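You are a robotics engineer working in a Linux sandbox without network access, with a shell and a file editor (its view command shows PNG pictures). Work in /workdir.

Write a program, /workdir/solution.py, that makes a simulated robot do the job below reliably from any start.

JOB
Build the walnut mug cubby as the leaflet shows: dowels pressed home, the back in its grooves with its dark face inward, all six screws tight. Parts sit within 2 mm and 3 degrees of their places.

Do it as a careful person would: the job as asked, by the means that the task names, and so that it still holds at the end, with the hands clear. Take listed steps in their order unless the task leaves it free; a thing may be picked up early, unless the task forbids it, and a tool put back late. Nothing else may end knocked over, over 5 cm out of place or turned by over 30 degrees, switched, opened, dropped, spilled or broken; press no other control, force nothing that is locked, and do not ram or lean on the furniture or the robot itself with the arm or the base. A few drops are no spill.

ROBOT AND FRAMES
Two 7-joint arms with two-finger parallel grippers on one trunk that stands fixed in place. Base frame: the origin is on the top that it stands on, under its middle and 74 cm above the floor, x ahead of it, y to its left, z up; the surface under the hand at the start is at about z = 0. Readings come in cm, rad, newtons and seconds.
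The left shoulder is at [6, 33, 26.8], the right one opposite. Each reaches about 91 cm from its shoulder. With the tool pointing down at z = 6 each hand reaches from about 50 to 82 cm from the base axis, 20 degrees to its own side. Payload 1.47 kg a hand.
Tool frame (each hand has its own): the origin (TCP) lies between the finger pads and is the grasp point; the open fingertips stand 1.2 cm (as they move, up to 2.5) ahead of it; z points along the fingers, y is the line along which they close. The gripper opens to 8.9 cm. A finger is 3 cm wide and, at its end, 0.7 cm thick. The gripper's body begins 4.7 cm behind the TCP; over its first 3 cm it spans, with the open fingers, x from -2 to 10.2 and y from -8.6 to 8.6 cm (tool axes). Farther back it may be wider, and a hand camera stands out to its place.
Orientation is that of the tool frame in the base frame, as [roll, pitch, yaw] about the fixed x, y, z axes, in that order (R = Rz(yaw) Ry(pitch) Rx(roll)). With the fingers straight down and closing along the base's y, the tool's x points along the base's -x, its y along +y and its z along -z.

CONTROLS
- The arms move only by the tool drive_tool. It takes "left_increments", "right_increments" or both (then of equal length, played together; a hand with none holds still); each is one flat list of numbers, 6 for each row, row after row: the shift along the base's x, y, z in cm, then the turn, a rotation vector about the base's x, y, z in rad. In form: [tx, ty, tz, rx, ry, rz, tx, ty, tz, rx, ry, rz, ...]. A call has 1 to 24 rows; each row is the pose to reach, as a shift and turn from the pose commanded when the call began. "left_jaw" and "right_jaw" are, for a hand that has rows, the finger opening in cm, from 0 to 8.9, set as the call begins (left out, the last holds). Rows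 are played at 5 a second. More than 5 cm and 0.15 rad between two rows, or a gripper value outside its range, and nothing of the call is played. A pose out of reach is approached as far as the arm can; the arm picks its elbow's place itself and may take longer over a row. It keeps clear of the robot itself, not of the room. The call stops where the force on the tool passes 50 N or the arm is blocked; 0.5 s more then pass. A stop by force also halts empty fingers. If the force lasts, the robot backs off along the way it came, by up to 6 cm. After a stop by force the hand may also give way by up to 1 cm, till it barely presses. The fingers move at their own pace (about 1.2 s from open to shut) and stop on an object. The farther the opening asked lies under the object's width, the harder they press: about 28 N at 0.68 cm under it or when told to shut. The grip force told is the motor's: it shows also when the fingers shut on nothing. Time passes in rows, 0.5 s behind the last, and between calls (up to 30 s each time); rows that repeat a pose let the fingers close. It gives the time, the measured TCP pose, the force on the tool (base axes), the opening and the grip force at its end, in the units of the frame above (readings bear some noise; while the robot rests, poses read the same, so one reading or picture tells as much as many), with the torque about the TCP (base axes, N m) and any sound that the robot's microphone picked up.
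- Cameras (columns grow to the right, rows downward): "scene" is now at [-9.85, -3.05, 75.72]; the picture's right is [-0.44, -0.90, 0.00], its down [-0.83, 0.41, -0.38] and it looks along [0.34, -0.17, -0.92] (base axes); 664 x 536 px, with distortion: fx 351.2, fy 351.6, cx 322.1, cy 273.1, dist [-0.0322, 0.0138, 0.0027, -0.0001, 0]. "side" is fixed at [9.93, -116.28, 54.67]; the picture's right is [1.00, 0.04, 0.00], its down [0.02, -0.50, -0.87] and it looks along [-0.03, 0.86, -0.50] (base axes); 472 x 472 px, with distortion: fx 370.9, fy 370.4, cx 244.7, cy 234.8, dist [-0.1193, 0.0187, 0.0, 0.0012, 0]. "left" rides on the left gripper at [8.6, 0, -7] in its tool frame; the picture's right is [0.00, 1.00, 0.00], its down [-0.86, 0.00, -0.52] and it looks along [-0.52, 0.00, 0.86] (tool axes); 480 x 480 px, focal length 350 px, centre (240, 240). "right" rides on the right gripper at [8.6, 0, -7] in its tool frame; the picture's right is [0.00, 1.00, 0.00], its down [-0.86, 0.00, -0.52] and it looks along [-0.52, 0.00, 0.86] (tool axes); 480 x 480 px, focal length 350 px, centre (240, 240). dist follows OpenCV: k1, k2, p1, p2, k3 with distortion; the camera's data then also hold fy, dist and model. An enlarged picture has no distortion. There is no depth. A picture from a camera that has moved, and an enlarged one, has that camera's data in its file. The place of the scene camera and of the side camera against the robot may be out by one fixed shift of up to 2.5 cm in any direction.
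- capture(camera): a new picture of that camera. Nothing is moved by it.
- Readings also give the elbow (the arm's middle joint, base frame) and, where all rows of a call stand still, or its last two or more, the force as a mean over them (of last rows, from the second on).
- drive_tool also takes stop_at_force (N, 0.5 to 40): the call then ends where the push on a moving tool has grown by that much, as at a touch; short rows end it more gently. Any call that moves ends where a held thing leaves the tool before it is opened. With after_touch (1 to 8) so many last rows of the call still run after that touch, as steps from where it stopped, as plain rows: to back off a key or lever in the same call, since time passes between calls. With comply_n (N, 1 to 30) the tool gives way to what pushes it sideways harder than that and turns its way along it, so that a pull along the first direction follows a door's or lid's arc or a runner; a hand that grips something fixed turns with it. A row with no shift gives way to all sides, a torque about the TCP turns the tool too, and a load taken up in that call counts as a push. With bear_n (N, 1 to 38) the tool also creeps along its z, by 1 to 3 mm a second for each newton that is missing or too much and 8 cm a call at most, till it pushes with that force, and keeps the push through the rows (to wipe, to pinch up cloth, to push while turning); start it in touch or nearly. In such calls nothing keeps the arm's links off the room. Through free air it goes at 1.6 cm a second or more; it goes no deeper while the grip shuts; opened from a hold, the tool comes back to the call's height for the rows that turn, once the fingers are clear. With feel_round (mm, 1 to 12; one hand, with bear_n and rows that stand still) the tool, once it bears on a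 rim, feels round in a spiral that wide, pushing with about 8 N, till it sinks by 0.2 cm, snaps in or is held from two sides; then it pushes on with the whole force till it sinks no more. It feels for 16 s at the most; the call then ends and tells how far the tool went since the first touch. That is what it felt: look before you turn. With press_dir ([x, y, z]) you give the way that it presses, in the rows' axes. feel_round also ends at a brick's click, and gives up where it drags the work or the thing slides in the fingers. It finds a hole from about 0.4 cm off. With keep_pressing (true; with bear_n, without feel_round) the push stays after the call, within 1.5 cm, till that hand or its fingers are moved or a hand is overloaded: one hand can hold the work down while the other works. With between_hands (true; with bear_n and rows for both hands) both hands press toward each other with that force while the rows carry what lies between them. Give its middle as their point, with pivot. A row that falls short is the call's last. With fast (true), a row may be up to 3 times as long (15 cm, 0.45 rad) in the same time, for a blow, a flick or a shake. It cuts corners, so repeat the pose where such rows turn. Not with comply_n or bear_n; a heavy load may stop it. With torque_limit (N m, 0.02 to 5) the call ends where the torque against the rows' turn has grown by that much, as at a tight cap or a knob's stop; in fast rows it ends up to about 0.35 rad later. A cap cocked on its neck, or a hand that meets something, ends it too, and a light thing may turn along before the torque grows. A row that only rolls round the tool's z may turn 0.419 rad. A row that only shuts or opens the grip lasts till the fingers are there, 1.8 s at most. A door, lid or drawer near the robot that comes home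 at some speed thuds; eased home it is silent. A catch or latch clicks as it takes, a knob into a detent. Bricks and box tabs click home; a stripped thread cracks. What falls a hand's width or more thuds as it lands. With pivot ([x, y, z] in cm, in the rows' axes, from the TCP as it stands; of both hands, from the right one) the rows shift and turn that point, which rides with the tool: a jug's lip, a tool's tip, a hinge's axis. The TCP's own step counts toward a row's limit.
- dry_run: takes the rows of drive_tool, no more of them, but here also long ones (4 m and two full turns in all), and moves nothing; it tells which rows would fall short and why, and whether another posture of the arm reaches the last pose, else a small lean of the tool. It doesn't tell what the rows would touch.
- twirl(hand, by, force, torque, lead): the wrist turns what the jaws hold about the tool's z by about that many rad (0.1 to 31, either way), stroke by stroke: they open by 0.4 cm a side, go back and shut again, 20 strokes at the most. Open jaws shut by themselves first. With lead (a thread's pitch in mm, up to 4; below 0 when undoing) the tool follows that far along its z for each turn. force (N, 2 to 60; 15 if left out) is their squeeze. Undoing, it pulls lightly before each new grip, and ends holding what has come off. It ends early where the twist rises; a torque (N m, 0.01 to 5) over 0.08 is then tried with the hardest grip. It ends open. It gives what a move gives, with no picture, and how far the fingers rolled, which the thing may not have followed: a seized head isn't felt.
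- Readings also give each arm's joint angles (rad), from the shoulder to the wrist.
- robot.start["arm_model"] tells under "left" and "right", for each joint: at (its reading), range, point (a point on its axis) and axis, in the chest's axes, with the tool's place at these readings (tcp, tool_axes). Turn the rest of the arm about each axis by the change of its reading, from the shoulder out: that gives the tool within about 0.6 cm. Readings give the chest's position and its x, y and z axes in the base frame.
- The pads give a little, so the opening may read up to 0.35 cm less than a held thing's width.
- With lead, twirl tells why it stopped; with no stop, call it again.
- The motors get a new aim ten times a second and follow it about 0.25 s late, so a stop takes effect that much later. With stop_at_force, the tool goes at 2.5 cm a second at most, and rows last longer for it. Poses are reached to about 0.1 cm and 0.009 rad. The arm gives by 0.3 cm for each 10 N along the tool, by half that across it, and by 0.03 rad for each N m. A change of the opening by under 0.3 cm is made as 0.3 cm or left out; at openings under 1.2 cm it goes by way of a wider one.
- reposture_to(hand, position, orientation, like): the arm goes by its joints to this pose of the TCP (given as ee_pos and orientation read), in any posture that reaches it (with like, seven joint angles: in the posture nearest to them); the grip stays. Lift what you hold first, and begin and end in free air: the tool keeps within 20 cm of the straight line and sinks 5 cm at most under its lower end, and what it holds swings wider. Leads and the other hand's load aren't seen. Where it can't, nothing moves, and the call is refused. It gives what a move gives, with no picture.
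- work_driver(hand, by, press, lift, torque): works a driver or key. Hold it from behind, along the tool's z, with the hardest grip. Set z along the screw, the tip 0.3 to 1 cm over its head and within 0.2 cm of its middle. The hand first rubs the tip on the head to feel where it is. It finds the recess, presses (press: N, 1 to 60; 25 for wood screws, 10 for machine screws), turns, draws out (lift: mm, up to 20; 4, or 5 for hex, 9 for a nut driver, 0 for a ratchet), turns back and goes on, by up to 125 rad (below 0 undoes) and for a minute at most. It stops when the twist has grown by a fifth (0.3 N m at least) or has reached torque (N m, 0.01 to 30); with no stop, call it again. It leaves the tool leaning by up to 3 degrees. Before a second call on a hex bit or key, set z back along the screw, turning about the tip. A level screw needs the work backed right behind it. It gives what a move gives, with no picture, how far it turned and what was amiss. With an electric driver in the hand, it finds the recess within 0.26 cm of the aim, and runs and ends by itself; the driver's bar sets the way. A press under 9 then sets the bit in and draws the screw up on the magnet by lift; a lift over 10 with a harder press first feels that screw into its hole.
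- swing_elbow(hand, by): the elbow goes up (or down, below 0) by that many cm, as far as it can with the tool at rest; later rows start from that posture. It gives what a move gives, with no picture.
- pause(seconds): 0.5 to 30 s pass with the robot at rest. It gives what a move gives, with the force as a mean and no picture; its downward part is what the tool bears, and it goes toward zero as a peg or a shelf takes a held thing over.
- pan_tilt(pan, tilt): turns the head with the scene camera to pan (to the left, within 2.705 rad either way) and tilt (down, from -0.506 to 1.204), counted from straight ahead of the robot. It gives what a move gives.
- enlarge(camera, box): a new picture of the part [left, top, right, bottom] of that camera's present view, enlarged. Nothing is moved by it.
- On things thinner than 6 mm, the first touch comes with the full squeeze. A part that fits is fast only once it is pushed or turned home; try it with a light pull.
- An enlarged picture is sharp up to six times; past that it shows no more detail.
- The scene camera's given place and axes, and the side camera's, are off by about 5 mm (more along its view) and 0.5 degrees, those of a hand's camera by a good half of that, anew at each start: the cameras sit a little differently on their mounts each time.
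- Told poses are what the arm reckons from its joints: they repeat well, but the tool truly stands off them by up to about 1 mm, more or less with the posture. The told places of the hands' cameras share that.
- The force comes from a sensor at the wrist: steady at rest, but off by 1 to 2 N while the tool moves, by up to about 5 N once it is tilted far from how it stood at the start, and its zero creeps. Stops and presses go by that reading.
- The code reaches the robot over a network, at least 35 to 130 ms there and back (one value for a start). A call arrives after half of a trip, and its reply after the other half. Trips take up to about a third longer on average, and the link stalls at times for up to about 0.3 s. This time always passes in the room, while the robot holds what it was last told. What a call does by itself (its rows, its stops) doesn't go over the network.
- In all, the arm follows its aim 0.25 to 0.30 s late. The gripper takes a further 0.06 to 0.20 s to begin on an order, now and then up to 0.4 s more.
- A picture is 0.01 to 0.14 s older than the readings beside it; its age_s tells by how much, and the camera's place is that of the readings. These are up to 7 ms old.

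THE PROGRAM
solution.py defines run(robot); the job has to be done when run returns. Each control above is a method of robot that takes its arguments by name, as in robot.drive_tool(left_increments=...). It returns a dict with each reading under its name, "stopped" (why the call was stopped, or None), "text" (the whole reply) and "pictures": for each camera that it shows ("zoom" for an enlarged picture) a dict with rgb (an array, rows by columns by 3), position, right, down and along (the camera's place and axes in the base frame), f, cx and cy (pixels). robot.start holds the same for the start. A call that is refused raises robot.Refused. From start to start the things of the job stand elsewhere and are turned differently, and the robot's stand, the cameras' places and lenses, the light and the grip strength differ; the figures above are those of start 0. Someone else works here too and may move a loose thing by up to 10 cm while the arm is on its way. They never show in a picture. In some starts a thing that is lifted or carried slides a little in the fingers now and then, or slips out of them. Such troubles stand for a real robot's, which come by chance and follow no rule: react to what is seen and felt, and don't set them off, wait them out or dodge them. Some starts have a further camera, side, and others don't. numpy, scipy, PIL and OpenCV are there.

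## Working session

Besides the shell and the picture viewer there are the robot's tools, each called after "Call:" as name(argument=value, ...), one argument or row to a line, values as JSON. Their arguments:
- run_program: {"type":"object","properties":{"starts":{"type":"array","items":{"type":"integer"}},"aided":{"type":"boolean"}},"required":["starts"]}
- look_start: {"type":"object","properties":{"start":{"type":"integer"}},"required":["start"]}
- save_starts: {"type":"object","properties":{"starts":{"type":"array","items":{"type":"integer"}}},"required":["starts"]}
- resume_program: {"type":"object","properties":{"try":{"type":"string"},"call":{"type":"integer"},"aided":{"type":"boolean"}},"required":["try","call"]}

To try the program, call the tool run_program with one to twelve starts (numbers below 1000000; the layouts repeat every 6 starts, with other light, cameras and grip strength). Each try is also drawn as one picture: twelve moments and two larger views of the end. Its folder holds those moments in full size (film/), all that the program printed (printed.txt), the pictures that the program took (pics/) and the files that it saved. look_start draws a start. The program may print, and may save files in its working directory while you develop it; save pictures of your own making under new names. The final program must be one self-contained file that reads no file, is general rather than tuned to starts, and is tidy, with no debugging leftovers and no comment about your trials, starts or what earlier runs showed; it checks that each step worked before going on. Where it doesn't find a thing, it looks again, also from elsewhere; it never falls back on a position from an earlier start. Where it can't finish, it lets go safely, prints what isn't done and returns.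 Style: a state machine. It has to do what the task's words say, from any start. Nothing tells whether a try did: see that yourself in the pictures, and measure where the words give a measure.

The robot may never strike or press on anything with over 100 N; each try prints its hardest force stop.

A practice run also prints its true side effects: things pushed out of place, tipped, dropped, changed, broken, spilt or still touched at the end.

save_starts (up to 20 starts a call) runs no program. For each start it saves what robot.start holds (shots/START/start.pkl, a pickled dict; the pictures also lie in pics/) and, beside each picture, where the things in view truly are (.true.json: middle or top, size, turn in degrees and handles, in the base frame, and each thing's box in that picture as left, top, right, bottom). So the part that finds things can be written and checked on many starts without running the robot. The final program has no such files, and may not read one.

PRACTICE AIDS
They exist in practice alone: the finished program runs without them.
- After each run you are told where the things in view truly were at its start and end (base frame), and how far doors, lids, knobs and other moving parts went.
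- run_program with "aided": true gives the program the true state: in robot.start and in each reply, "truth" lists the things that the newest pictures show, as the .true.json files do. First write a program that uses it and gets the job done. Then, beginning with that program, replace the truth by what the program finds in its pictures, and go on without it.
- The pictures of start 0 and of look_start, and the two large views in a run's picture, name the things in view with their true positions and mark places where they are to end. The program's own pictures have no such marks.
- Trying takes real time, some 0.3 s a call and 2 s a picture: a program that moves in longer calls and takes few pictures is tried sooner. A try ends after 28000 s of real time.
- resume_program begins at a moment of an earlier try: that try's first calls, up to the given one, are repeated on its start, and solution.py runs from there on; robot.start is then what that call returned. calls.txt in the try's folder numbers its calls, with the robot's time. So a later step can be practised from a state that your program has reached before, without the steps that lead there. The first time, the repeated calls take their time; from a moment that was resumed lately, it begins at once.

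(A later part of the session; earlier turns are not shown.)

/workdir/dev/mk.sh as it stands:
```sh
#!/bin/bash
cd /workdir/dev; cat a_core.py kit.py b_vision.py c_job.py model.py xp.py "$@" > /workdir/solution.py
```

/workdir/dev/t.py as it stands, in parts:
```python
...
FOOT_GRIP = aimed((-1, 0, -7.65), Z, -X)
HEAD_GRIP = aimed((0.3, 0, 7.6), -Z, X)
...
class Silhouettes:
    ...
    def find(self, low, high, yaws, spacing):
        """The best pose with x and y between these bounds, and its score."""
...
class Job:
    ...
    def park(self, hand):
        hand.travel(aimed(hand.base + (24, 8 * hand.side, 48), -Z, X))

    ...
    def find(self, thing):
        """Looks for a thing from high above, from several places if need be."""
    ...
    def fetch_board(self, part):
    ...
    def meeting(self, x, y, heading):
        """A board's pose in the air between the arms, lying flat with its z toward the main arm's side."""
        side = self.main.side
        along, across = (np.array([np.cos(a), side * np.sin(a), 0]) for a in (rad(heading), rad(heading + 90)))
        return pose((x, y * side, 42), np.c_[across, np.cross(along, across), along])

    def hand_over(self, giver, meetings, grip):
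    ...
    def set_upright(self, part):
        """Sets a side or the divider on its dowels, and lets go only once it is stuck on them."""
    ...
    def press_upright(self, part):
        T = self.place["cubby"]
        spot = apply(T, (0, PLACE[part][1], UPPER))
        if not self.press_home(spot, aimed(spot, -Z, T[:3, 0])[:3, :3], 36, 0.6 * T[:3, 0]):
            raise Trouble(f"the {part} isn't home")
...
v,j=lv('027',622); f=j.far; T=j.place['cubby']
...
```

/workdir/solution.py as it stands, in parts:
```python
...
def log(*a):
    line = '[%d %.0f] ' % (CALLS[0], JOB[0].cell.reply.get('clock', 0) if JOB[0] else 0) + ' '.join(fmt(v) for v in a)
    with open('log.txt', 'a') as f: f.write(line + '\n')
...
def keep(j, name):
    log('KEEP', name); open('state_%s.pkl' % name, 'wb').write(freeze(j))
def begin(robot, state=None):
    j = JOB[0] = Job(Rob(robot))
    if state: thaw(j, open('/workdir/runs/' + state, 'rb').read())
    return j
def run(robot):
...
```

```bash
cd /workdir/dev; cat c_job.py
```

```text
# ---------------------------------------------------------------- the job

class Job:
    """What is known of the things on the table, and the steps that build the cubby."""

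    def __init__(self, robot):
        self.cell = Cell(robot)
        self.main, self.far = self.cell.hands
        self.place = {}
        self.racked = list(SLOT)
        self.built, self.filled = ["bottom"], []
        self.dowels, self.screws = [], []

    # the things on the table

    def shapes(self, thing):
        """The boxes that a thing consists of, in its own frame."""
        if thing == "rack":
            return RACK_BASE + [(in_rack(part), HALF[part]) for part in self.racked]
        if thing == "cubby":
            return [(pose(PLACE[part]), HALF[part]) for part in self.built]
        return {"stand": [STAND], "block": [BLOCK], "driver": [DRIVER], "leaflet": LEAFLET_STEPS}[thing]

    def boxes(self, *things):
        return [(self.place[thing] @ T, half) for thing in things if thing in self.place for T, half in self.shapes(thing)]

    def note(self, thing, T=None):
        """Keeps where a thing stands, for the arms to stay clear of it."""
        self.place[thing] = T = self.place[thing] if T is None else T
        extra = {"stand": [STAND_PINS], "block": [BLOCK_TOOLS]}.get(thing, [])
        self.cell.boxes[thing] = self.boxes(thing) + [(T @ B, half) for B, half in extra]

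    def search(self, thing, views, near=None, within=13.0):
        """Looks for a thing's shape in the views, all over the table or near a point; tells whether it is there."""
        colour, low, high, yaws, spacing, least = SEARCH[thing]
        if near is not None:
            low, high = near[:2] - within, near[:2] + within
        solids = [LEAFLET] if thing == "leaflet" else [corners(*box) for box in self.shapes(thing)]
        hiders = self.boxes(*(other for other in ("rack", "driver") if other != thing))
        hiders += self.boxes("block") if thing == "stand" else []
        T, score = Silhouettes(views, colour, solids, hiders).find(low, high, rad(yaws), spacing)
        log("search", thing, T, score)
        if score > least:
            self.note(thing, T)
        return score > least

    def survey(self):
        """Both hands look over the whole table from above."""
        cell = self.cell
        left, right = cell.hands
        cell.boxes["unseen"] = [(pose((45, 0, 13.5)), (30, 100, 13.5))]
        for hand in cell.hands:
            hand.jaw(WIDE_OPEN)
            hand.follow([shifted(hand.T, max(40 - hand.T[2, 3], 0) * Z)], 4.5)
        pictures = {left: [], right: []}
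        for x, step in ((30, 0), (38, 14), (24, -14)):
            for hand, y in ((left, 66), (right, -2), (right, -34), (right, -66), (left, 34)):
                y = np.clip(y + step, -70, 70)
                hand.travel(viewpoint((x, y, 60), (x, y, 0), X))
                pictures[hand].append(hand.look().picture)
            for hand in cell.hands:
                hand.table_colour = table_colour([hand.view(picture) for picture in pictures[hand]])
            views = [hand.view(picture) for hand in cell.hands for picture in pictures[hand]]
            for thing in SEARCH:
                if thing not in self.place and (thing != "block" or "driver" in self.place):
                    self.search(thing, views, self.place["driver"][:3, 3] if thing == "block" else None, 8.0)
            if len(self.place) == len(SEARCH):
                break
        else:
            raise Trouble("not found: " + ", ".join(thing for thing in SEARCH if thing not in self.place))
        del cell.boxes["unseen"]
        self.main, self.far = (left, right) if self.place["cubby"][1, 3] > 0 else (right, left)
        self.park(self.far)

    def park(self, hand):
        hand.travel(aimed(hand.base + (24, 8 * hand.side, 48), -Z, X))

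    def sightings(self, thing, view, camera=None):
        """A thing's outline, and the cubby's free holes; the numbers are its shift and turn on the table."""
        T = self.place[thing]
        hiders = self.boxes(*(other for other in self.place if other not in (thing, "leaflet"))) + self.loads()
        holes = [hole for part in HOLES for hole in HOLES[part] if hole not in self.filled] if thing == "cubby" else []
        return [Sighting(view, lambda n: T @ flat(*n[:3]), self.shapes(thing), hiders, rings, camera=camera)
                for rings in [None] + [ring_outline(holes, HOLE_RADIUS)] * bool(holes)]

    def loads(self):
        return [(hand.T @ hand.held[0], hand.held[1]) for hand in self.cell.hands if hand.held]

    def track(self, thing, view, reach=1.0):
        """Makes a thing's place exact; tells whether it stands about where it stood."""
        fit = Fit(self.sightings(thing, view), (0.5, 0.5, 0.03), reach)
        share = fit.share(0.25 if thing == "rack" else 0.1)
        log("track", thing, fit.numbers * (1, 1, 57.3), "share", share, fit.supports, "doubt", fit.doubt)
        if share < 0.6 or fit.doubt[:2].max() > 0.12:
            return False
        self.note(thing, self.place[thing] @ flat(*fit.numbers))
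        return True

    def find(self, thing):
        """Looks for a thing from high above, from several places if need be."""
        hand, middle = self.main, self.place[thing][:3, 3]
        for offset in ((0, 0), (8, 8), (8, -8)):
            eye = np.r_[np.array([max(middle[0], 26), middle[1]]) + offset, 52]
            hand.travel(viewpoint(eye, middle, X))
            view = hand.look()
            if self.track(thing, view) or (self.search(thing, [view], middle) and self.track(thing, view)):
                return view
        raise Trouble(f"the {thing} is not to be seen")

    def approach(self, hand, thing, options, above):
        """Takes the hand over the best of some poses in a thing's frame, looks, and gives that pose's index."""
        for _ in range(4):
            targets = [self.place[thing] @ option for option in options]
            best = hand.choose([[shifted(T, above * Z), T] for T in targets])
            hand.travel(shifted(targets[best], above * Z), targets[best])
            if not self.track(thing, hand.look()):
                self.find(thing)
            elif np.linalg.norm((self.place[thing] @ options[best] - targets[best])[:3, 3]) < 1.2:
                return best
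        raise Trouble(f"the {thing} doesn't keep its place")

    # the bottom

    def building_site(self):
        """Where both arms can work on the cubby and nothing stands in its way."""
        side, others = self.main.side, self.boxes("rack", "block", "stand", "leaflet")
        rim = np.array([(x, y, 1) for x in np.linspace(-7.5, 7.5, 5) for y in np.linspace(-17, 17, 9)])

        def cost(T):
            gap = min(box_distance(apply(T, rim), B, half).min() for B, half in others)
            return np.hypot(T[0, 3] - 28.5, (T[1, 3] - 24 * side) / 1.5) + 2 * max(4.5 - gap, 0)

        return min((flat(x, y * side, rad(4) * side) for x in np.arange(25, 30, 0.5) for y in range(19, 30)), key=cost)

    def square_up(self):
        """Slides the bottom to the building site under the shut fingertips."""
        hand, site = self.main, self.building_site()
        for _ in range(12):
            self.find("cubby")
            T = self.place["cubby"]
            spots = np.array([(0, 0, THICK), (0, 11, THICK), (0, -11, THICK)])
            misses = np.linalg.norm(apply(site, spots) - apply(T, spots), axis=1)
            if misses.max() < 1.1:
                return
            spot = spots[0] if misses[0] > 2.0 else spots[np.argmax(misses)]
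            start, goal = apply(T, spot), apply(site, spot)
            lean = 0.35 * unit((hand.base - start) * (1, 1, 0))
            press = aimed(start + 0.6 * Z, lean - Z, -lean) @ pose((0, 0, -TIP))
            hand.travel(shifted(press, 4 * Z), press, shifted(press, goal - start))
            hand.jaw(0)
            hand.line(shifted(press, Z))
            if not hand.touch(shifted(press, -0.9 * Z), 4):
                hand.line(shifted(press, 5 * Z))
                continue
            hand.drive([hand.aim] * 4 + between(hand.aim, shifted(hand.aim, goal - start), 0.6, 0.1)[:20],
                       bear_n=14, press_dir=floats(-Z))
            hand.line(shifted(hand.T, 6 * Z))
            hand.jaw(WIDE_OPEN)
        raise Trouble("the bottom doesn't come to lie where it can be worked on")

    def calibrate(self):
        """Finds how the main hand's camera sits on its mount, from looks at the bottom from several sides."""
        hand, T = self.main, self.place["cubby"]
        views = []
        for eye, up in (((0, 0, 36), X), ((13, 0, 30), X), ((3, 17, 30), Y), ((3, -17, 30), -Y)):
            hand.travel(viewpoint(apply(T, eye), apply(T, (0, 0, THICK)), up))
            views.append(hand.look())

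        def camera(k):
            return lambda n: shifted(views[k].told @ moved(np.eye(4), n[3:9]), n[9 + 3 * k:12 + 3 * k])

        sightings = [sighting for k, view in enumerate(views) for sighting in self.sightings("cubby", view, camera(k))]
        fit = Fit(sightings, (1, 1, 0.05, *[0.3] * 3, *[0.006] * 3, *[0.04] * 3 * len(views)), 1.0)
        log("calibration", fit.numbers, fit.supports, fit.doubt)
        if fit.support < 0.5:
            raise Trouble("the looks at the bottom don't agree")
        hand.camera_error = moved(np.eye(4), fit.numbers[3:9])
        self.note("cubby", T @ flat(*fit.numbers[:3]))

    # the dowels

    def sort_pins(self):
        """Tells the screws in the stand from the dowels by their colour."""
        view = self.find("stand")
        heads = apply(self.place["stand"], [(*pin, SCREW_HEAD) for pin in PINS])
        view = self.main.look(heads)
        redness = sample(view.red, view.project(heads))
        order = np.argsort(redness)
        log("pins", redness)
        if redness[order[6]] - redness[order[5]] < 0.04:
            raise Trouble("the screws can't be told from the dowels")
        self.screws, self.dowels = [PINS[k] for k in order[:6]], [PINS[k] for k in order[6:]]

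    def outward(self, thing, point, count):
        """Headings in a thing's frame, those first that point away from the main arm's base."""
        away = np.array(point[:2]) - apply(inverse(self.place[thing]), self.main.base)[:2]
        return sorted(np.arange(count) * 2 * np.pi / count, key=lambda h: -away @ (np.cos(h), np.sin(h)))

    def fetch_dowel(self):
        hand = self.main
        pin = min(self.dowels, key=lambda pin: np.linalg.norm(apply(self.place["stand"], (*pin, 0)) - hand.base))
        grips = [flat(*pin, heading, DOWEL_TOP) @ DOWEL_GRIP for heading in self.outward("stand", pin, 4)]
        hand.jaw(2.0)
        grip = grips[self.approach(hand, "stand", grips, 7)]
        grip = self.place["stand"] @ grip
        hand.line(shifted(grip, 1.6 * Z))
        hand.touch(grip, 5)
        say(hand, "at dowel")
        if hand.T[2, 3] > grip[2, 3] + 0.35:
            hand.line(shifted(grip, 5 * Z))
            raise Trouble("the fingers don't get down beside the dowel")
        hand.jaw(0)
        self.dowel_top = inverse(hand.T) @ grip @ inverse(DOWEL_GRIP)
        hand.line(shifted(hand.aim, 5 * Z), 1.0)
        say(hand, "lifted")
        if not 0.5 < hand.opening < 1.0:
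            raise Trouble("the dowel didn't come along")
        self.dowels.remove(pin)

    def set_dowel(self, hole):
        hand, grip = self.main, inverse(self.dowel_top)
        rims = [flat(*hole[:2], heading, THICK + DOWEL) @ grip for heading in self.outward("cubby", hole, 12)]
        rim = rims[self.approach(hand, "cubby", rims, 4)]
        rim = self.place["cubby"] @ rim
        hand.line(shifted(rim, 0.5 * Z))
        hand.touch(shifted(rim, -0.9 * Z), 4, 0.15)
        say(hand, "touch"); log("sunk", rim[:3, 3] - hand.T[:3, 3])
        if hand.T[2, 3] > rim[2, 3] - 0.3:
            hand.bear(10, -Z, feel_round=4)
            say(hand, "felt"); log("sunk", rim[:3, 3] - hand.T[:3, 3])
        if hand.T[2, 3] > rim[2, 3] - 0.3:
            raise Trouble("the dowel doesn't find its hole")
        hand.touch(shifted(hand.aim, -1.0 * Z), 11, 0.1)
        say(hand, "pushed"); log("sunk", rim[:3, 3] - hand.T[:3, 3])
        self.dowel_at = hand.T @ self.dowel_top
        hand.jaw(2.0)
        hand.line(shifted(hand.aim, 2.5 * Z))
        self.filled.append(hole)

    def press_home(self, spot, R, force, sway=None):
        """Presses down on a spot with the shut fingertips, rocking along `sway`; tells whether it went home."""
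        hand, home = self.main, pose(spot, R) @ pose((0, 0, -TIP))
        hand.line(shifted(home, 2.6 * Z))
        hand.jaw(0)
        rest, stalls = hand.force, 0
        hand.touch(shifted(home, -0.3 * Z), 3, 0.3)
        for _ in range(20):
            before, push = hand.T[2, 3], hand.force - rest
            goal = shifted(hand.aim, np.r_[0.035 * push[:2], -np.clip(0.03 * (force + 2 - push[2]), -0.3, 0.6)])
            rows, firm = between(hand.aim, goal, 0.25, 0.1), push[2] > 0.8 * force
            if firm and sway is not None:
                rows += [shifted(goal, np.sin(k * np.pi / 4) * sway) for k in range(1, 17)] + [goal]
            stopped = hand.drive(rows)
            height = hand.T[2, 3] - home[2, 3]
            log("   press", hand.force - rest, "height", height, stopped)
            stalls += firm and hand.T[2, 3] > before - 0.04
            if stopped or height < -0.6 or stalls > (height > 0.05) * 2:
                break
        hand.line(shifted(home, 3.5 * Z), 1.0)
        return abs(height + 0.2) < 0.32

    def press_dowel(self, hole):
        if not self.press_home((*self.dowel_at[:2, 3], DOWEL_HOME), self.main.aim[:3, :3], 34):
            raise Trouble("the dowel isn't home")

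    # boards in the hands

    def locate_in_rack(self, part, view):
        """The pose of one board in the rack, where it has some play."""
        T = self.place["rack"] @ pose((0, SLOT[part], 2))
        inside = inverse(pose((0, SLOT[part], 2))) @ in_rack(part)
        others = [(self.place["rack"] @ B, half) for B, half in RACK_BASE + [(in_rack(p), HALF[p]) for p in self.racked if p != part]]
        sighting = Sighting(view, lambda n: T @ moved(np.eye(4), n[:6]) @ inside, [(np.eye(4), HALF[part])], others + self.boxes("cubby"))
        fit = Fit([sighting], (0.5, 0.15, 0.05, 0.015, 0.002, 0.015), 1.0)
        log("in rack", part, fit.numbers, fit.support, fit.share(0.1), fit.doubt)
        return sighting.place(fit.numbers)

    def fetch_board(self, part):
        hand = self.main
        self.find("rack")
        hand.jaw(2 * min(HALF[part]) + 1.6)
        grip = RACK_GRIP[part]
        self.approach(hand, "rack", [in_rack(part) @ grip], 12)
        grip = self.locate_in_rack(part, hand.look()) @ grip
        hand.line(shifted(grip, 5 * Z))
        hand.touch(grip, 6)
        say(hand, "at board")
        hand.jaw(0)
        hand.carry(inverse(RACK_GRIP[part]), HALF[part])
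        self.racked.remove(part)
        self.note("rack")
        hand.line(shifted(hand.aim, 5 * Z), 1.0)
        say(hand, "lifted")
        hand.line(shifted(hand.aim, 18 * Z), 2.0)

    def measure_held(self, holder, views):
        """Finds how the board lies in a hand; tells whether the views show it there."""
        T, half = holder.held
        hiders, tool = self.boxes(*(thing for thing in self.place if thing != "leaflet")), holder.tool_in(views[0])
        sightings = [Sighting(view, lambda n: tool @ moved(np.eye(4), n[:6]) @ T, [(np.eye(4), half)], hiders) for view in views]
        fit = Fit(sightings, (0.4, 0.15, 0.4, 0.015, 0.08, 0.008), 2.0)
        share = fit.share(0.08)
        log("held", holder.name, fit.numbers, "share", share, fit.support, "doubt", fit.doubt)
        if share > 0.6:
            holder.carry(moved(np.eye(4), fit.numbers) @ T, half)
        return share > 0.6

    def meeting(self, x, y, heading):
        """A board's pose in the air between the arms, lying flat with its z toward the main arm's side."""
        side = self.main.side
        along, across = (np.array([np.cos(a), side * np.sin(a), 0]) for a in (rad(heading), rad(heading + 90)))
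        return pose((x, y * side, 42), np.c_[across, np.cross(along, across), along])

    def hand_over(self, giver, meetings, grip):
        taker, back = giver.other, pose((0, 0, -8))
        holds = [T @ inverse(giver.held[0]) for T in meetings]
        hold = holds[giver.choose([[T, T @ back] for T in holds])]
        giver.travel(hold, hold @ back)
        board, half = giver.T @ giver.held[0], giver.held[1]
        taker.jaw(4.5)
        taker.travel(board @ grip @ back, board @ grip)
        self.measure_held(giver, [taker.look()])
        board = giver.T @ giver.held[0]
        taker.line(board @ grip @ pose((0, 0, -5)))
        taker.touch(board @ grip, 6)
        taker.jaw(0)
        say(taker, "took"); say(giver, "giver")
        giver.jaw(4.5)
        taker.carry(inverse(taker.T) @ board, half)
        giver.carry()
        giver.line(giver.aim @ back)

    def aim_upright(self, part):
        """Holds a side or the divider beside its place, where the camera sees both; gives the tool's pose at home."""
        hand, seat = self.main, pose(PLACE[part])
        aside = shifted(seat, (2.2, 4.0 * (np.sign(seat[1, 3]) or hand.side), 0))
        self.approach(hand, "cubby", [aside @ inverse(hand.held[0])], 3.5)
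        foot = apply(hand.T @ hand.held[0], np.array(HALF[part]) * (1, 0, -1))
        if not self.measure_held(hand, [hand.look(), hand.look(foot, 4)]):
            raise Trouble(f"the {part} isn't seen in the hand")
        return self.place["cubby"] @ seat @ inverse(hand.held[0])

    def set_upright(self, part):
        """Sets a side or the divider on its dowels, and lets go only once it is stuck on them."""
        hand, home = self.main, self.aim_upright(part)
        axes = self.place["cubby"][:3, :2]
        for offset in ((0, 0), (0.12, 0), (-0.12, 0), (0, 0.12), (0, -0.12)):
            T = shifted(home, axes @ offset)
            hand.line(shifted(T, 3.0 * Z))
            hand.line(shifted(T, 2.3 * Z))
            hand.touch(T, 9, 0.12)
            log("first touch", offset, hand.T[:3, 3] - home[:3, 3])
            if hand.T[2, 3] - home[2, 3] < 1.72:
                break
        else:
            hand.line(shifted(home, 4 * Z))
            raise Trouble(f"the {part} doesn't go onto its dowels")
        hand.touch(shifted(hand.aim, -1.6 * Z), 18, 0.15)
        log("second touch", hand.T[:3, 3] - home[:3, 3])
        hand.jaw(4)
        hand.carry()
        hand.line(shifted(hand.aim, 4 * Z))
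        self.built.append(part)
        self.note("cubby")

    def press_upright(self, part):
        T = self.place["cubby"]
        spot = apply(T, (0, PLACE[part][1], UPPER))
        if not self.press_home(spot, aimed(spot, -Z, T[:3, 0])[:3, :3], 36, 0.6 * T[:3, 0]):
            raise Trouble(f"the {part} isn't home")
```

```bash
cd /workdir/dev; cat xp.py off.py t.sh; echo ---; cat e19.py; echo ---; cat e20.py; echo ---; cat e18.py; echo; cat e14.py; cat model.py | cut -c1-200
```

```text
import pickle, time, os, traceback
from PIL import Image
np.set_printoptions(precision=3, suppress=True, linewidth=200)
CALLS = [0]; LOG = []; JOB = [None]
class Rob:
    def __init__(s, r): s.r = r; s.start = dict(r.start); s.start.setdefault('arm_model', MODEL); s.Refused = r.Refused
    def __getattr__(s, n):
        def f(**k):
            try: r = getattr(s.r, n)(**k)
            except s.r.Refused as e:
                log('REFUSED', n, e); raise
            CALLS[0] += 1
            if r.get('sound') or r.get('heard'): log('SOUND', r.get('sound'), r.get('heard'))
            return r
        return f
def fmt(v):
    if isinstance(v, np.ndarray) and v.shape == (4, 4):
        if abs(v[2, 2] - 1) < 1e-9: return '(%.2f %.2f %.2f | %.2f)' % (*v[:3, 3], np.degrees(yaw_of(v)))
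        return '(%.2f %.2f %.2f | %.2f %.2f %.2f)' % (*v[:3, 3], *np.degrees(turn_vector(v[:3, :3])))
    if isinstance(v, (float, np.floating)): return '%.3g' % v
    if isinstance(v, (list, tuple)) and v and isinstance(v[0], (float, np.floating)): return str(np.array(v))
    return str(v)
def log(*a):
    line = '[%d %.0f] ' % (CALLS[0], JOB[0].cell.reply.get('clock', 0) if JOB[0] else 0) + ' '.join(fmt(v) for v in a)
    with open('log.txt', 'a') as f: f.write(line + '\n')
def say(h, tag=''):
    r = h.cell.reply; n = h.name
    log(tag, 'p', h.T[:3, 3], 'F', r[n + '_wrist_force'], 'M', r[n + '_ft_torque'], 'open', r[n + '_opening'], r[n + '_grasp_force'], {k: str(v)[:300 if k != 'stopped' else 70] for k, v in r.items() if not k.startswith(('left', 'right', 'chest', 'head', 'text', 'truth', 'pictures', 'stopped in', 'stops so', 'clock')) and v})
def shot(c, cam, name, at=None, size=None):
    r = c.call('capture', camera=cam); p = r['pictures'][cam]
    if at is not None:
        v = np.array(at) - p['position']; d = v @ p['along']
        u, w = p['cx'] + p['f'] * (v @ p['right']) / d, p['cy'] + p['f'] * (v @ p['down']) / d; s = size * p['f'] / d / 2
        H, W = p['rgb'].shape[:2]; s = min(s, min(H, W) / 2 - 1); u = np.clip(u, s, W - s); w = np.clip(w, s, H - s)
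        r = c.call('enlarge', camera=cam, box=[int(u - s), int(w - s), int(u + s), int(w + s)]); p = r['pictures']['zoom']
    Image.fromarray(p['rgb']).save(name + '.png')
    return r
def tr(r, name, near=None, d=3):
    for t in r.get('truth', []):
        if name in t['name'] and (near is None or np.linalg.norm(np.array(t['centre']) - near) < d): log('   truth', t['name'], t['centre'], t.get('yaw'), t.get('tilt'), t.get('foot_top_z'))
_look = Hand.look
def _lk(s, *a, **k):
    v = _look(s, *a, **k); os.makedirs('v', exist_ok=True); v.call = CALLS[0]
    pickle.dump(((v.picture, s.camera_error, s.table_colour, s.opening), freeze(JOB[0])), open('v/%04d.pkl' % CALLS[0], 'wb')); return v
Hand.look = _lk
_sweep = Hand.sweep
def _sw(s, goal):
    r = _sweep(s, goal)
    if not r: log('sweep', s.name, r, 'want', goal.round(2), 'got', s.q.round(2), s.cell.reply.get('stopped'))
    return r
Hand.sweep = _sw
def freeze(j):
    d = {k: v for k, v in j.__dict__.items() if k not in ('cell', 'main', 'far')}
    return pickle.dumps(dict(job=d, main=j.main.name, boxes=j.cell.boxes, calls=CALLS[0], reply={k: v for k, v in j.cell.reply.items() if k != 'pictures'},
        hands=[{k: v for k, v in h.__dict__.items() if k not in ('cell', 'arm')} for h in j.cell.hands]))
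def thaw(j, blob):
    d = pickle.loads(blob); j.__dict__.update(d['job']); j.cell.boxes = d['boxes']; CALLS[0] = d['calls']
    for h, v in zip(j.cell.hands, d['hands']): h.__dict__.update(v)
    j.main, j.far = j.cell.hands if d['main'] == 'left' else j.cell.hands[::-1]
    return d
def keep(j, name):
    log('KEEP', name); open('state_%s.pkl' % name, 'wb').write(freeze(j))
def begin(robot, state=None):
    j = JOB[0] = Job(Rob(robot))
    if state: thaw(j, open('/workdir/runs/' + state, 'rb').read())
    return j
_travel = Hand.travel
ABSOLUTE = [True]
def _tv(s, T, *then):
    _travel(s, T, *then)
    if ABSOLUTE[0]:
        try: s.cell.call('reposture_to', hand=s.name, position=floats(T[:3, 3]), orientation=to_angles(T), like=floats(s.q)); s.aim = T
        except s.cell.robot.Refused: pass
Hand.travel = _tv

import glob, sys
class Fake:
    class Refused(Exception): pass
    def __init__(s, n=1): s.start = pickle.load(open(f'/workdir/shots/{n}/start.pkl', 'rb'))
def log(*a): print(' '.join(fmt(v) for v in a))
def lv(run, call):
    run = glob.glob(f'/workdir/runs/{run}*')[0]
    a, blob = pickle.load(open(f'{run}/v/{call:04d}.pkl', 'rb')); j = JOB[0] = Job(Fake()); j.cell.reply = thaw(j, blob)['reply']
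    return View(*a), j
def ls(run): return [int(f[-8:-4]) for f in sorted(glob.glob(glob.glob(f'/workdir/runs/{run}*')[0] + '/v/*.pkl'))]
def big(v, S=2): return cv2.resize(np.asarray(v.picture['rgb']), None, fx=S, fy=S, interpolation=cv2.INTER_CUBIC)
def draw(sightings, numbers, S=2):
    ims = {}
    for s in sightings:
        im = ims.setdefault(id(s.view), big(s.view, S))
        ok = np.abs(s.misfit(numbers)) < np.maximum(.05, .8 * s.scale)
        for p, o in zip(s.view.pixels(s.in_camera(numbers, s.points)), ok):
            cv2.circle(im, tuple(int(v) for v in p * S), 1, (0, 255, 0) if o else (255, 0, 0), -1)
    return list(ims.values())
def wire(im, v, boxes, S=2, col=(0, 255, 255)):
    for T, half in boxes:
        P = v.project(corners(T, half)) * S
        for i in range(8):
            for b in (1, 2, 4):
                if not i & b: cv2.line(im, tuple(int(x * 8 - 4) for x in P[i]), tuple(int(x * 8 - 4) for x in P[i | b]), col, 1, cv2.LINE_AA, 3)
    return im
def show(ims, cols=2, scale=1.0):
    H = max(i.shape[0] for i in ims); W = max(i.shape[1] for i in ims)
    m = np.zeros((H * ((len(ims) + cols - 1) // cols), W * cols, 3), 'u1')
    for k, i in enumerate(ims):
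        if i.ndim == 2: i = np.dstack([np.clip(i * 255., 0, 255).astype('u1')] * 3)
        m[k // cols * H:k // cols * H + i.shape[0], k % cols * W:k % cols * W + i.shape[1]] = i
    Image.fromarray(cv2.resize(m, None, fx=scale, fy=scale, interpolation=cv2.INTER_AREA)).save('/workdir/pics/m.png')
#!/bin/bash
cd /workdir/dev; cat a_core.py kit.py b_vision.py c_job.py model.py xp.py off.py "${1:-t2.py}" > t.py; shift; python3 t.py "$@"
---
def run(robot):
    j = begin(robot, '025_start5/state_left.pkl'); c = j.cell; h = j.main
    for part in ('right side', 'divider'):
        for hole in HOLES[part]:
            j.fetch_dowel(); j.set_dowel(hole); j.press_dowel(hole)
        keep(j, 'dowels_' + part[0])
        j.fetch_board(part)
        j.hand_over(j.main, [j.meeting(43, 0, 75), j.meeting(43, -8, 60)], FOOT_GRIP)
        j.hand_over(j.far, [j.meeting(43, 0, 90), j.meeting(43, -8, 90)], shifted(HEAD_GRIP, 0 * X))
        j.park(j.far)
        j.set_upright(part); j.press_upright(part); j.find('cubby'); keep(j, 'set_' + part[0])
---
def run(robot):
    j = begin(robot, '026_start5/state_set_d.pkl'); c = j.cell; h = j.main; T = j.place['cubby']
    for y in (16.2, 0, -16.2):
        h.travel(viewpoint(apply(T, (3, y, 41)), apply(T, (1, y, UPPER)), X)); h.look(); h.look(apply(T, (6.5, y, UPPER)), 2); log('top of', y)
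    j.fetch_board('back'); keep(j, 'back'); say(h)
    seat = pose(PLACE['back']); G = RACK_GRIP['back']
    h.travel(T @ shifted(seat, 21 * Z) @ G, T @ shifted(seat, 2 * Z) @ G); say(h, 'hover'); h.look(); h.look(apply(h.T, (6, 0, 0)), 2); keep(j, 'hover')
    f = j.far
    for eye, at in (((-22, -22, 36), (6.5, -3, 24)), ((6.5, -38, 36), (6.5, -14, 22)), ((0, -32, 34), (6.5, -14, 22)), ((-12, -8, 40), (6.5, 0, 24))):
        try: f.travel(viewpoint(apply(T, eye), apply(T, at), Z)); f.look(); log('far', eye)
        except Trouble as e: log(eye, e)
    j.park(f); keep(j, 'hover2')
---
def run(robot):
    j = begin(robot, '021_start5/state_left.pkl'); c = j.cell; h = j.main
    R = aimed((0, 0, 0), -Z, j.place['cubby'][:3, 0])[:3, :3]; ax = j.place['cubby'][:3, 0]
    at = lambda x, z=0: pose(apply(j.place['cubby'], (x, 16.2, UPPER + z)), R) @ pose((0, 0, -TIP))
    h.jaw(0); h.travel(at(0, 5), at(0))
    x, top = -.65 + 0.8, 40
    h.line(at(x, 1.6)); zero = h.force; h.touch(at(x, -.5), 3, .2); a = h.T[2, 3] - at(x)[2, 3]
    for k in range(12):
        F = h.force - zero
        step = np.r_[0.04 * F[:2], -np.clip(0.045 * (top - F[2]), -0.1, 0.7)]
        mid = shifted(h.aim, step); rows = between(h.aim, mid, .25, .1)
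        A = 0.6 if k < 8 else 0.9
        if k >= 4: rows += [shifted(mid, A * np.sin(t) * ax) for t in np.arange(1, 17) * np.pi / 4] + [mid]
        if h.drive(rows): log('stop', c.reply['stopped']); break
        log('   ', h.force - zero, h.reading('ft_torque'), 'at', h.T[:3, 3] - at(x)[:3, 3], 'aim', h.aim[:3, 3] - at(x)[:3, 3])
    h.line(at(x, 1.6), .5)
    for x in (-6, 5.5):
        h.line(at(x, 1.2)); h.touch(at(x, -.5), 3, .2); log(x, top, a, h.T[2, 3] - at(x)[2, 3]); h.line(at(x, 1.2))
    tr(shot(c, 'side', 's5'), 'cubby side')
    j.find('cubby'); keep(j, 'left')

def run(robot):
    j = begin(robot, '016_start5/state_ready.pkl'); c = j.cell; h = j.main
    j.calibrate(); j.sort_pins()
    for hole in HOLES['left side']:
        j.fetch_dowel(); j.set_dowel(hole); j.press_dowel(hole)
    keep(j, 'dowels')
MODEL = {'left': {'at': [-0.91647, -0.41783, 0.25761, 2.1197, 0.10437, 1.42733, 2.44346], 'range': [[-3.05433, 3.05433], [-2.02458, 2.05949], [-3.05433, 3.05433], [-0.05236, 3.15905], [-3.05433, 3.054
```

```bash
cd /workdir/dev; cat > hop.sh <<'EOF'
#!/bin/bash
# usage: hop.sh STATEFILE NAME 'python statements'   -> builds solution.py
cd /workdir/dev
{ echo; echo "def run(robot):"; echo "    j = begin(robot, $1); c = j.cell; h = j.main; f = j.far"; echo "$3" | sed 's/^/    /'; echo "    keep(j, '$2')"; } > hop.py
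./mk.sh hop.py
EOF
chmod +x hop.sh
cat > last.sh <<'EOF'
#!/bin/bash
cd /workdir/runs; d=$(ls -d [0-9]*|tail -1); echo $d; grep -v '^\[[0-9 ]*\]    press' $d/log.txt | cut -c1-${2:-220} | tail -${1:-40}; tail -5 $d/printed.txt | cut -c1-300
EOF
chmod +x last.sh
./hop.sh "'025_start5/state_left.pkl'" a "for hole in HOLES['right side']: j.fetch_dowel(); j.set_dowel(hole); j.press_dowel(hole)"; tail -5 ../solution.py
```

```text
def run(robot):
    j = begin(robot, '025_start5/state_left.pkl'); c = j.cell; h = j.main; f = j.far
    for hole in HOLES['right side']: j.fetch_dowel(); j.set_dowel(hole); j.press_dowel(hole)
    keep(j, 'a')
```

Call:
resume_program(
  try="025_start5",
  call=305,
  aided=true,
)

```text
start 5: the program ran to its end; ended at 578 s after 60 calls; force stops 0; side effects: none; picture: runs/028_start5/film.png
truly, at the start (base frame, cm): cubby bottom middle [21.4, 25.7, 0.8], turned -96.0 degrees; cubby side middle [24.2, 73.5, 8.3], turned 17.0 degrees; cubby side middle [27.4, 63.0, 8.3], turned 17.0 degrees; cubby divider middle [25.8, 68.2, 7.7], turned 17.0 degrees; cubby back middle [28.9, 57.9, 10.5], turned 17.0 degrees; cubby top middle [22.5, 79.3, 8.3], turned 17.0 degrees; wooden dowel middle [11.6, -2.9, 3.0], turned -82.0 degrees; wooden dowel middle [12.0, -5.9, 3.0], turned -82.0 degrees; wooden dowel middle [13.3, -14.8, 3.0], turned -82.0 degrees; wooden dowel middle [13.8, -17.8, 3.0], turned -82.0 degrees; wooden dowel middle [15.4, -8.4, 3.0], turned -82.0 degrees; wooden dowel middle [15.9, -11.4, 3.0], turned -82.0 degrees; cross screwdriver middle [31.0, -5.9, 10.1], turned -90.0 degrees; electric cross screwdriver middle [30.9, -14.3, 15.9], turned -90.0 degrees; way bar (green end pushed in: it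 drives in; red: o middle [30.4, -14.3, 10.8], slid to 0.5 (shut -0.5, open 0.5); board holder middle [25.6, 68.7, 2.0], turned -73.0 degrees
truly, at the end (base frame, cm): cubby bottom middle [28.1, 24.0, 0.8], turned -91.0 degrees; cubby side middle [28.4, 40.2, 10.8], turned -1.0 degrees; cubby side middle [27.4, 63.0, 8.3], turned 17.0 degrees; cubby divider middle [25.8, 68.2, 7.7], turned 17.0 degrees; cubby back middle [28.9, 57.9, 10.5], turned 17.0 degrees; cubby top middle [22.5, 79.3, 8.3], turned 17.0 degrees; wooden dowel middle [13.3, -14.8, 3.0], turned -82.0 degrees; wooden dowel middle [13.8, -17.8, 3.0], turned -82.0 degrees; wooden dowel middle [23.0, 7.9, 2.0], turned -32.0 degrees; wooden dowel middle [31.3, 7.8, 2.0], turned -31.0 degrees; cross screwdriver middle [31.0, -5.9, 10.1], turned -90.0 degrees; tool block middle [31.0, -10.0, 3.5], turned -90.0 degrees; way bar (green end pushed in: it drives in; red: o middle [30.4, -14.3, 10.8], slid to 0.5 (shut -0.5, open 0.5); electric cross screwdriver shaft middle [31.0, -14.3, 5.5], turned to -0.0 degrees (shut 0.0, open 360.0); electric cross screwdriver middle [30.9, -14.3, 15.9], turned -90.0 degrees; screw stand middle [14.1, -10.1, 1.6], turned -82.0 degrees
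truly, parts that move: way bar (green end pushed in: it drives in; red: o slides from -5 (shut) to 5 (open) mm: 5 at the start, 5 to 5 on the way, 5 at the end; electric cross screwdriver shaft turns from 0 (shut) to 360 (open) degrees: -0 at the start, -0 to -0 on the way, -0 at the end
```

```bash
cd /workdir/runs; d=$(ls -d [0-9]*|tail -1); echo $d; cut -c1-200 $d/log.txt
```

```text
028_start5
[310 504] track stand [-0.005  0.019  0.206] share 0.987 [0.975] doubt [0.01  0.054 0.002]
[312 507] at dowel p [15.45 -8.49  6.16] F [-0.1  0.4 -0.2] M [-0.05 -0.02  0.01] open 2.01 0 {}
[314 510] lifted p [15.41 -8.41 11.19] F [-0.3  0.4 -0.4] M [-0.04 -0.06 -0.02] open 0.76 28.4 {}
[320 517] track cubby [ 0.03  -0.012 -0.083] share 1 [1. 1.] doubt [0.02  0.013 0.001]
[322 521] touch p [23.92  7.19  5.87] F [ 0.   0.5 -0.7] M [-0.1  -0.01  0.01] open 0.76 27.9 {'stopped': 'stopped in row 9 (left hand): the force on the tool changed by as much'}
[322 521] sunk [-0.023  0.055  0.38 ]
[323 523] pushed p [23.91  7.18  5.47] F [-0.7  0.4 -0.9] M [-0.1  -0.01  0.  ] open 0.76 27.6 {'stopped': 'stopped in row 10 (left hand): the force on the tool changed by as muc'}
[323 523] sunk [-0.013  0.065  0.78 ]
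[329 531]    press [-1.5  2.8 12.3] height 0.216 None
[330 532]    press [-2.4  4.  18.9] height -0.0943 None
[331 533]    press [-5.1  3.5 30.3] height -0.184 None
[332 534]    press [-1.5  3.3 31.3] height -0.184 None
[340 546] track stand [-0.035 -0.052 -0.013] share 0.976 [0.976] doubt [0.008 0.06  0.002]
[342 548] at dowel p [ 15.84 -11.55   6.11] F [ 0.1  0.2 -0.3] M [-0.02  0.02  0.  ] open 2.01 0 {}
[344 551] lifted p [ 15.88 -11.51  11.17] F [-0.1  0.1 -0.5] M [ 0.   -0.01 -0.02] open 0.76 27.8 {}
[350 558] track cubby [-0.07   0.104 -0.424] share 0.989 [0.923 0.875] doubt [0.013 0.013 0.001]
[352 562] touch p [31.95  7.33  5.78] F [-0.8  0.1 -1.2] M [-0.02 -0.05  0.  ] open 0.76 28.3 {'stopped': 'stopped in row 8 (left hand): the force on the tool changed by as much'}
[352 562] sunk [ 0.081 -0.001  0.42 ]
[353 564] pushed p [32.02  7.26  5.54] F [-0.7 -0.2 -0.5] M [-0.12 -0.03  0.01] open 0.76 28.1 {'stopped': 'stopped in row 7 (left hand): the force on the tool changed by as much'}
[353 564] sunk [0.011 0.069 0.66 ]
[360 572]    press [-1.4  2.  11.4] height 0.186 None
[361 574]    press [ 1.   0.  15.8] height -0.104 None
[362 575]    press [-3.1  1.6 25.5] height -0.314 None
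[363 576]    press [-4.2 -1.  32.5] height -0.344 None
[364 577]    press [-0.1  0.9 32.5] height -0.364 None
[365 578] KEEP a
```

```bash
cd /workdir/dev; cat > up.txt <<'EOF'
j.fetch_board(part)
j.hand_over(j.main, [j.meeting(43, 0, 75), j.meeting(43, -8, 60)], FOOT_GRIP)
j.hand_over(j.far, [j.meeting(43, 0, 90), j.meeting(43, -8, 90)], HEAD_GRIP)
j.park(j.far)
j.set_upright(part); j.press_upright(part); j.find('cubby')
EOF
./hop.sh "'028_start5/state_a.pkl'" a "part = 'right side'
$(cat up.txt)"
```

```text
(no output)
```

Call:
resume_program(
  try="028_start5",
  call=365,
)

```text
start 5: the program ran to its end; ended at 742 s after 90 calls; force stops 0; side effects: none; picture: runs/029_start5/film.png
truly, at the start (base frame, cm): cubby bottom middle [21.4, 25.7, 0.8], turned -96.0 degrees; cubby side middle [24.2, 73.5, 8.3], turned 17.0 degrees; cubby side middle [27.4, 63.0, 8.3], turned 17.0 degrees; cubby divider middle [25.8, 68.2, 7.7], turned 17.0 degrees; cubby back middle [28.9, 57.9, 10.5], turned 17.0 degrees; cubby top middle [22.5, 79.3, 8.3], turned 17.0 degrees; wooden dowel middle [11.6, -2.9, 3.0], turned -82.0 degrees; wooden dowel middle [12.0, -5.9, 3.0], turned -82.0 degrees; wooden dowel middle [13.3, -14.8, 3.0], turned -82.0 degrees; wooden dowel middle [13.8, -17.8, 3.0], turned -82.0 degrees; wooden dowel middle [15.4, -8.4, 3.0], turned -82.0 degrees; wooden dowel middle [15.9, -11.4, 3.0], turned -82.0 degrees; cross screwdriver middle [31.0, -5.9, 10.1], turned -90.0 degrees; electric cross screwdriver middle [30.9, -14.3, 15.9], turned -90.0 degrees; way bar (green end pushed in: it drives in; red: o middle [30.4, -14.3, 10.8], slid to 0.5 (shut -0.5, open 0.5); board holder middle [25.6, 68.7, 2.0], turned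 -73.0 degrees
truly, at the end (base frame, cm): cubby bottom middle [28.1, 24.0, 0.8], turned -91.0 degrees; cubby side middle [28.4, 40.2, 10.8], turned -1.0 degrees; cubby side middle [27.7, 7.8, 10.8], turned 180.0 degrees; cubby divider middle [25.8, 68.2, 7.7], turned 17.0 degrees; cubby back middle [28.9, 58.0, 10.5], turned 17.0 degrees; cubby top middle [22.5, 79.3, 8.3], turned 17.0 degrees; wood screw middle [12.4, -8.8, 2.3], turned -82.0 degrees; wooden dowel middle [13.3, -14.8, 3.0], turned -82.0 degrees; wooden dowel middle [13.8, -17.8, 3.0], turned -82.0 degrees; wood screw middle [14.5, -2.5, 2.3], turned -82.0 degrees; wood screw middle [15.0, -5.5, 2.3], turned -82.0 degrees; wooden dowel middle [22.9, 7.9, 2.0], turned -32.0 degrees; wooden dowel middle [31.2, 7.7, 2.0], turned -32.0 degrees; electric cross screwdriver middle [30.9, -14.3, 15.9], turned -90.0 degrees; cross screwdriver middle [31.0, -5.9, 10.1], turned -90.0 degrees; leaflet middle [54.7, 22.4, 13.3], turned -106.0 degrees
truly, parts that move: way bar (green end pushed in: it drives in; red: o slides from -5 (shut) to 5 (open) mm: 5 at the start, 5 to 5 on the way, 5 at the end; electric cross screwdriver shaft turns from 0 (shut) to 360 (open) degrees: -0 at the start, -0 to -0 on the way, -0 at the end
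```

```bash
cd /workdir/runs; d=$(ls -d [0-9]*|tail -1); echo $d; cut -c1-200 $d/log.txt
```

```text
029_start5
[371 589] track rack [-0.1    0.068  0.   ] share 0.844 [0.704] doubt [0.017 0.007 0.001]
[376 594] track rack [0.043 0.009 0.034] share 0.801 [0.56] doubt [0.011 0.009 0.001]
[378 596] in rack right side [ 0.126 -0.14   0.003 -0.004  0.001  0.   ] 0.897 0.912 [0.023 0.032 0.049 0.003 0.002 0.002]
[380 600] at board p [29.02 63.54 16.64] F [-0.5  0.4  4.4] M [-0.26 -0.12 -0.01] open 3.2 1.1 {}
[382 602] lifted p [28.93 63.47 21.45] F [-0.1  0.5 -3.1] M [-0.06 -0.07 -0.02] open 1.58 27.9 {}
[394 628] held left [ 0.288 -0.133 -0.102  0.007  0.002  0.001] share 1 1 doubt [0.057 0.022 0.031 0.001 0.003 0.001]
[397 634] took p [42.06 -7.34 41.87] F [1.7 3.5 0.8] M [ 0.32 -0.06  0.12] open 1.58 27.5 {}
[397 634] giver p [35.59  3.55 41.98] F [-0.6  0.2 -5.4] M [ 0.04  0.17 -0.03] open 1.58 28.2 {}
[409 658] held right [ 0.262  0.102 -0.312 -0.004  0.001  0.002] share 0.994 0.983 doubt [0.029 0.021 0.045 0.001 0.002 0.001]
[412 663] took p [42.98  7.37 41.78] F [-0.9  0.2 -1. ] M [-0.1  -0.02  0.15] open 1.58 28.1 {}
[412 663] giver p [44.02 -7.68 41.94] F [ 2.3  4.1 -3.1] M [-0.25 -0.03  0.35] open 1.58 28 {}
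[423 683] track cubby [-0.442  0.483 -0.473] share 0.716 [0.716 0.   ] doubt [0.044 0.07  0.004]
[427 685] held left [ 0.137 -0.006  0.161 -0.018  0.033 -0.001] share 0.979 0.979 doubt [0.024 0.032 0.117 0.001 0.002 0.005]
[430 691] first touch (0, 0) [ 0.044 -0.11   1.662]
[431 693] second touch [ 0.044 -0.13   1.422]
[439 703]    press [-0.9  1.5  7.6] height 1.14 None
[440 704]    press [-4.9  3.7 21.3] height 1.08 None
[441 706]    press [-3.8  4.5 26.9] height 0.96 None
[442 707]    press [-3.3  4.3 30.3] height 0.9 None
[443 711]    press [-1.6  0.2 27.9] height 0.61 None
[444 712]    press [-1.8  2.1 33.4] height 0.6 None
[445 716]    press [-0.6 -0.5 31.9] height 0.39 None
[446 720]    press [ 0.6  1.6 32.1] height 0.25 None
[447 724]    press [-2.1 -0.1 32.1] height 0.11 None
[448 729]    press [ 1.1 -0.4 32.9] height -3.55e-15 None
[449 733]    press [-1.1 -0.1 33.8] height -0.13 None
[450 737]    press [ 0.3  1.4 37. ] height -0.14 None
[455 742] track cubby [-0.015 -0.018 -0.175] share 0.821 [0.813 0.875] doubt [0.01  0.015 0.001]
[455 742] KEEP a
```

```bash
cd /workdir/dev; ./hop.sh "'029_start5/state_a.pkl'" a "for hole in HOLES['divider']: j.fetch_dowel(); j.set_dowel(hole); j.press_dowel(hole)"
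```

```text
(no output)
```

Call:
resume_program(
  try="029_start5",
  call=455,
)

```text
start 5: the program crashed; ended at 823 s after 60 calls; force stops 0; side effects: mug cubby dowel3 is still touched; picture: runs/030_start5/film.png
truly, at the start (base frame, cm): cubby bottom middle [21.4, 25.7, 0.8], turned -96.0 degrees; cubby side middle [24.2, 73.5, 8.3], turned 17.0 degrees; cubby side middle [27.4, 63.0, 8.3], turned 17.0 degrees; cubby divider middle [25.8, 68.2, 7.7], turned 17.0 degrees; cubby back middle [28.9, 57.9, 10.5], turned 17.0 degrees; cubby top middle [22.5, 79.3, 8.3], turned 17.0 degrees; wooden dowel middle [11.6, -2.9, 3.0], turned -82.0 degrees; wooden dowel middle [12.0, -5.9, 3.0], turned -82.0 degrees; wooden dowel middle [13.3, -14.8, 3.0], turned -82.0 degrees; wooden dowel middle [13.8, -17.8, 3.0], turned -82.0 degrees; wooden dowel middle [15.4, -8.4, 3.0], turned -82.0 degrees; wooden dowel middle [15.9, -11.4, 3.0], turned -82.0 degrees; cross screwdriver middle [31.0, -5.9, 10.1], turned -90.0 degrees; electric cross screwdriver middle [30.9, -14.3, 15.9], turned -90.0 degrees; way bar (green end pushed in: it drives in; red: o middle [30.4, -14.3, 10.8], slid to 0.5 (shut -0.5, open 0.5); board holder middle [25.6, 68.7, 2.0], turned -73.0 degrees
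truly, at the end (base frame, cm): cubby bottom middle [28.1, 24.0, 0.8], turned -91.0 degrees; cubby side middle [28.4, 40.2, 10.8], turned -1.0 degrees; cubby side middle [26.5, 18.9, 2.4], turned 88.0 degrees; cubby divider middle [25.8, 68.2, 7.7], turned 17.0 degrees; cubby back middle [28.9, 58.0, 10.5], turned 17.0 degrees; cubby top middle [22.5, 79.3, 8.3], turned 17.0 degrees; wood screw middle [12.4, -8.8, 2.3], turned -82.0 degrees; wooden dowel middle [26.3, 24.2, 39.6], turned -90.0 degrees; wooden dowel middle [13.8, -17.8, 3.0], turned -82.0 degrees; wood screw middle [14.5, -2.5, 2.3], turned -82.0 degrees; wood screw middle [15.0, -5.5, 2.3], turned -82.0 degrees; wooden dowel middle [23.0, 7.9, 2.0], turned -31.0 degrees; wooden dowel middle [31.3, 7.8, 2.0], turned -32.0 degrees; electric cross screwdriver middle [30.9, -14.3, 15.9], turned -90.0 degrees; cross screwdriver middle [31.0, -5.9, 10.1], turned -90.0 degrees; leaflet middle [54.7, 22.4, 13.3], turned -106.0 degrees
truly, parts that move: way bar (green end pushed in: it drives in; red: o slides from -5 (shut) to 5 (open) mm: 5 at the start, 5 to 5 on the way, 5 at the end; electric cross screwdriver shaft turns from 0 (shut) to 360 (open) degrees: -0 at the start, -0 to -0 on the way, -0 at the end
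Traceback (most recent call last):
  File "solution.py", line 1310, in run
    for hole in HOLES['divider']: j.fetch_dowel(); j.set_dowel(hole); j.press_dowel(hole)
                                                   ~~~~~~~~~~~^^^^^^
  File "solution.py", line 1083, in set_dowel
    rim = rims[self.approach(hand, "cubby", rims, 4)]
               ~~~~~~~~~~~~~^^^^^^^^^^^^^^^^^^^^^^^^
  File "solution.py", line 980, in approach
    raise Trouble(f"the {thing} doesn't keep its place")
<run_path>.Trouble: the cubby doesn't keep its place
```

```bash
cd /workdir/runs; d=$(ls -d [0-9]*|tail -1); echo $d; cut -c1-130 $d/log.txt
```

```text
030_start5
[461 750] track stand [ 0.011  0.008 -0.09 ] share 1 [0.99] doubt [0.01  0.016 0.002]
[463 753] at dowel p [ 13.41 -14.79   6.13] F [ 0.2  0.6 -0.7] M [-0.09  0.04  0.01] open 2.01 0.1 {}
[465 756] lifted p [ 13.4  -14.81  11.15] F [ 0.1  0.6 -1. ] M [-0.1   0.06  0.02] open 0.76 27.7 {}
[472 768] track cubby [ 0.071  0.109 -0.202] share 0.449 [0.524 0.   ] doubt [0.063 0.11  0.006]
[477 774] track cubby [0.063 0.043 0.098] share 0.611 [0.637 0.   ] doubt [0.016 0.015 0.001]
[482 780] track cubby [ 0.005  0.074 -0.23 ] share 0.455 [0.542 0.   ] doubt [0.067 0.111 0.006]
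[487 786] track cubby [0.013 0.006 0.035] share 0.582 [0.629 0.   ] doubt [0.017 0.015 0.001]
[487 786] search cubby (28.62 30.15 0.00 | -5.40) 0.623
[492 792] track cubby [ 0.005  0.006 -0.009] share 0.672 [0.701 0.   ] doubt [0.016 0.014 0.001]
[496 797] track cubby [ 0.006  0.129 -0.225] share 0.388 [0.536 0.   ] doubt [0.065 0.107 0.006]
[501 804] track cubby [0.018 0.006 0.06 ] share 0.586 [0.631 0.   ] doubt [0.016 0.016 0.001]
[501 804] search cubby (28.13 30.40 0.00 | -1.54) 0.618
[506 810] track cubby [-0.038 -0.01  -0.045] share 0.677 [0.706 0.   ] doubt [0.017 0.013 0.001]
[510 816] track cubby [ 0.028  0.051 -0.291] share 0.455 [0.542 0.   ] doubt [0.065 0.112 0.006]
[515 823] track cubby [ 0.038 -0.015  0.091] share 0.61 [0.63 0.  ] doubt [0.016 0.015 0.001]
```

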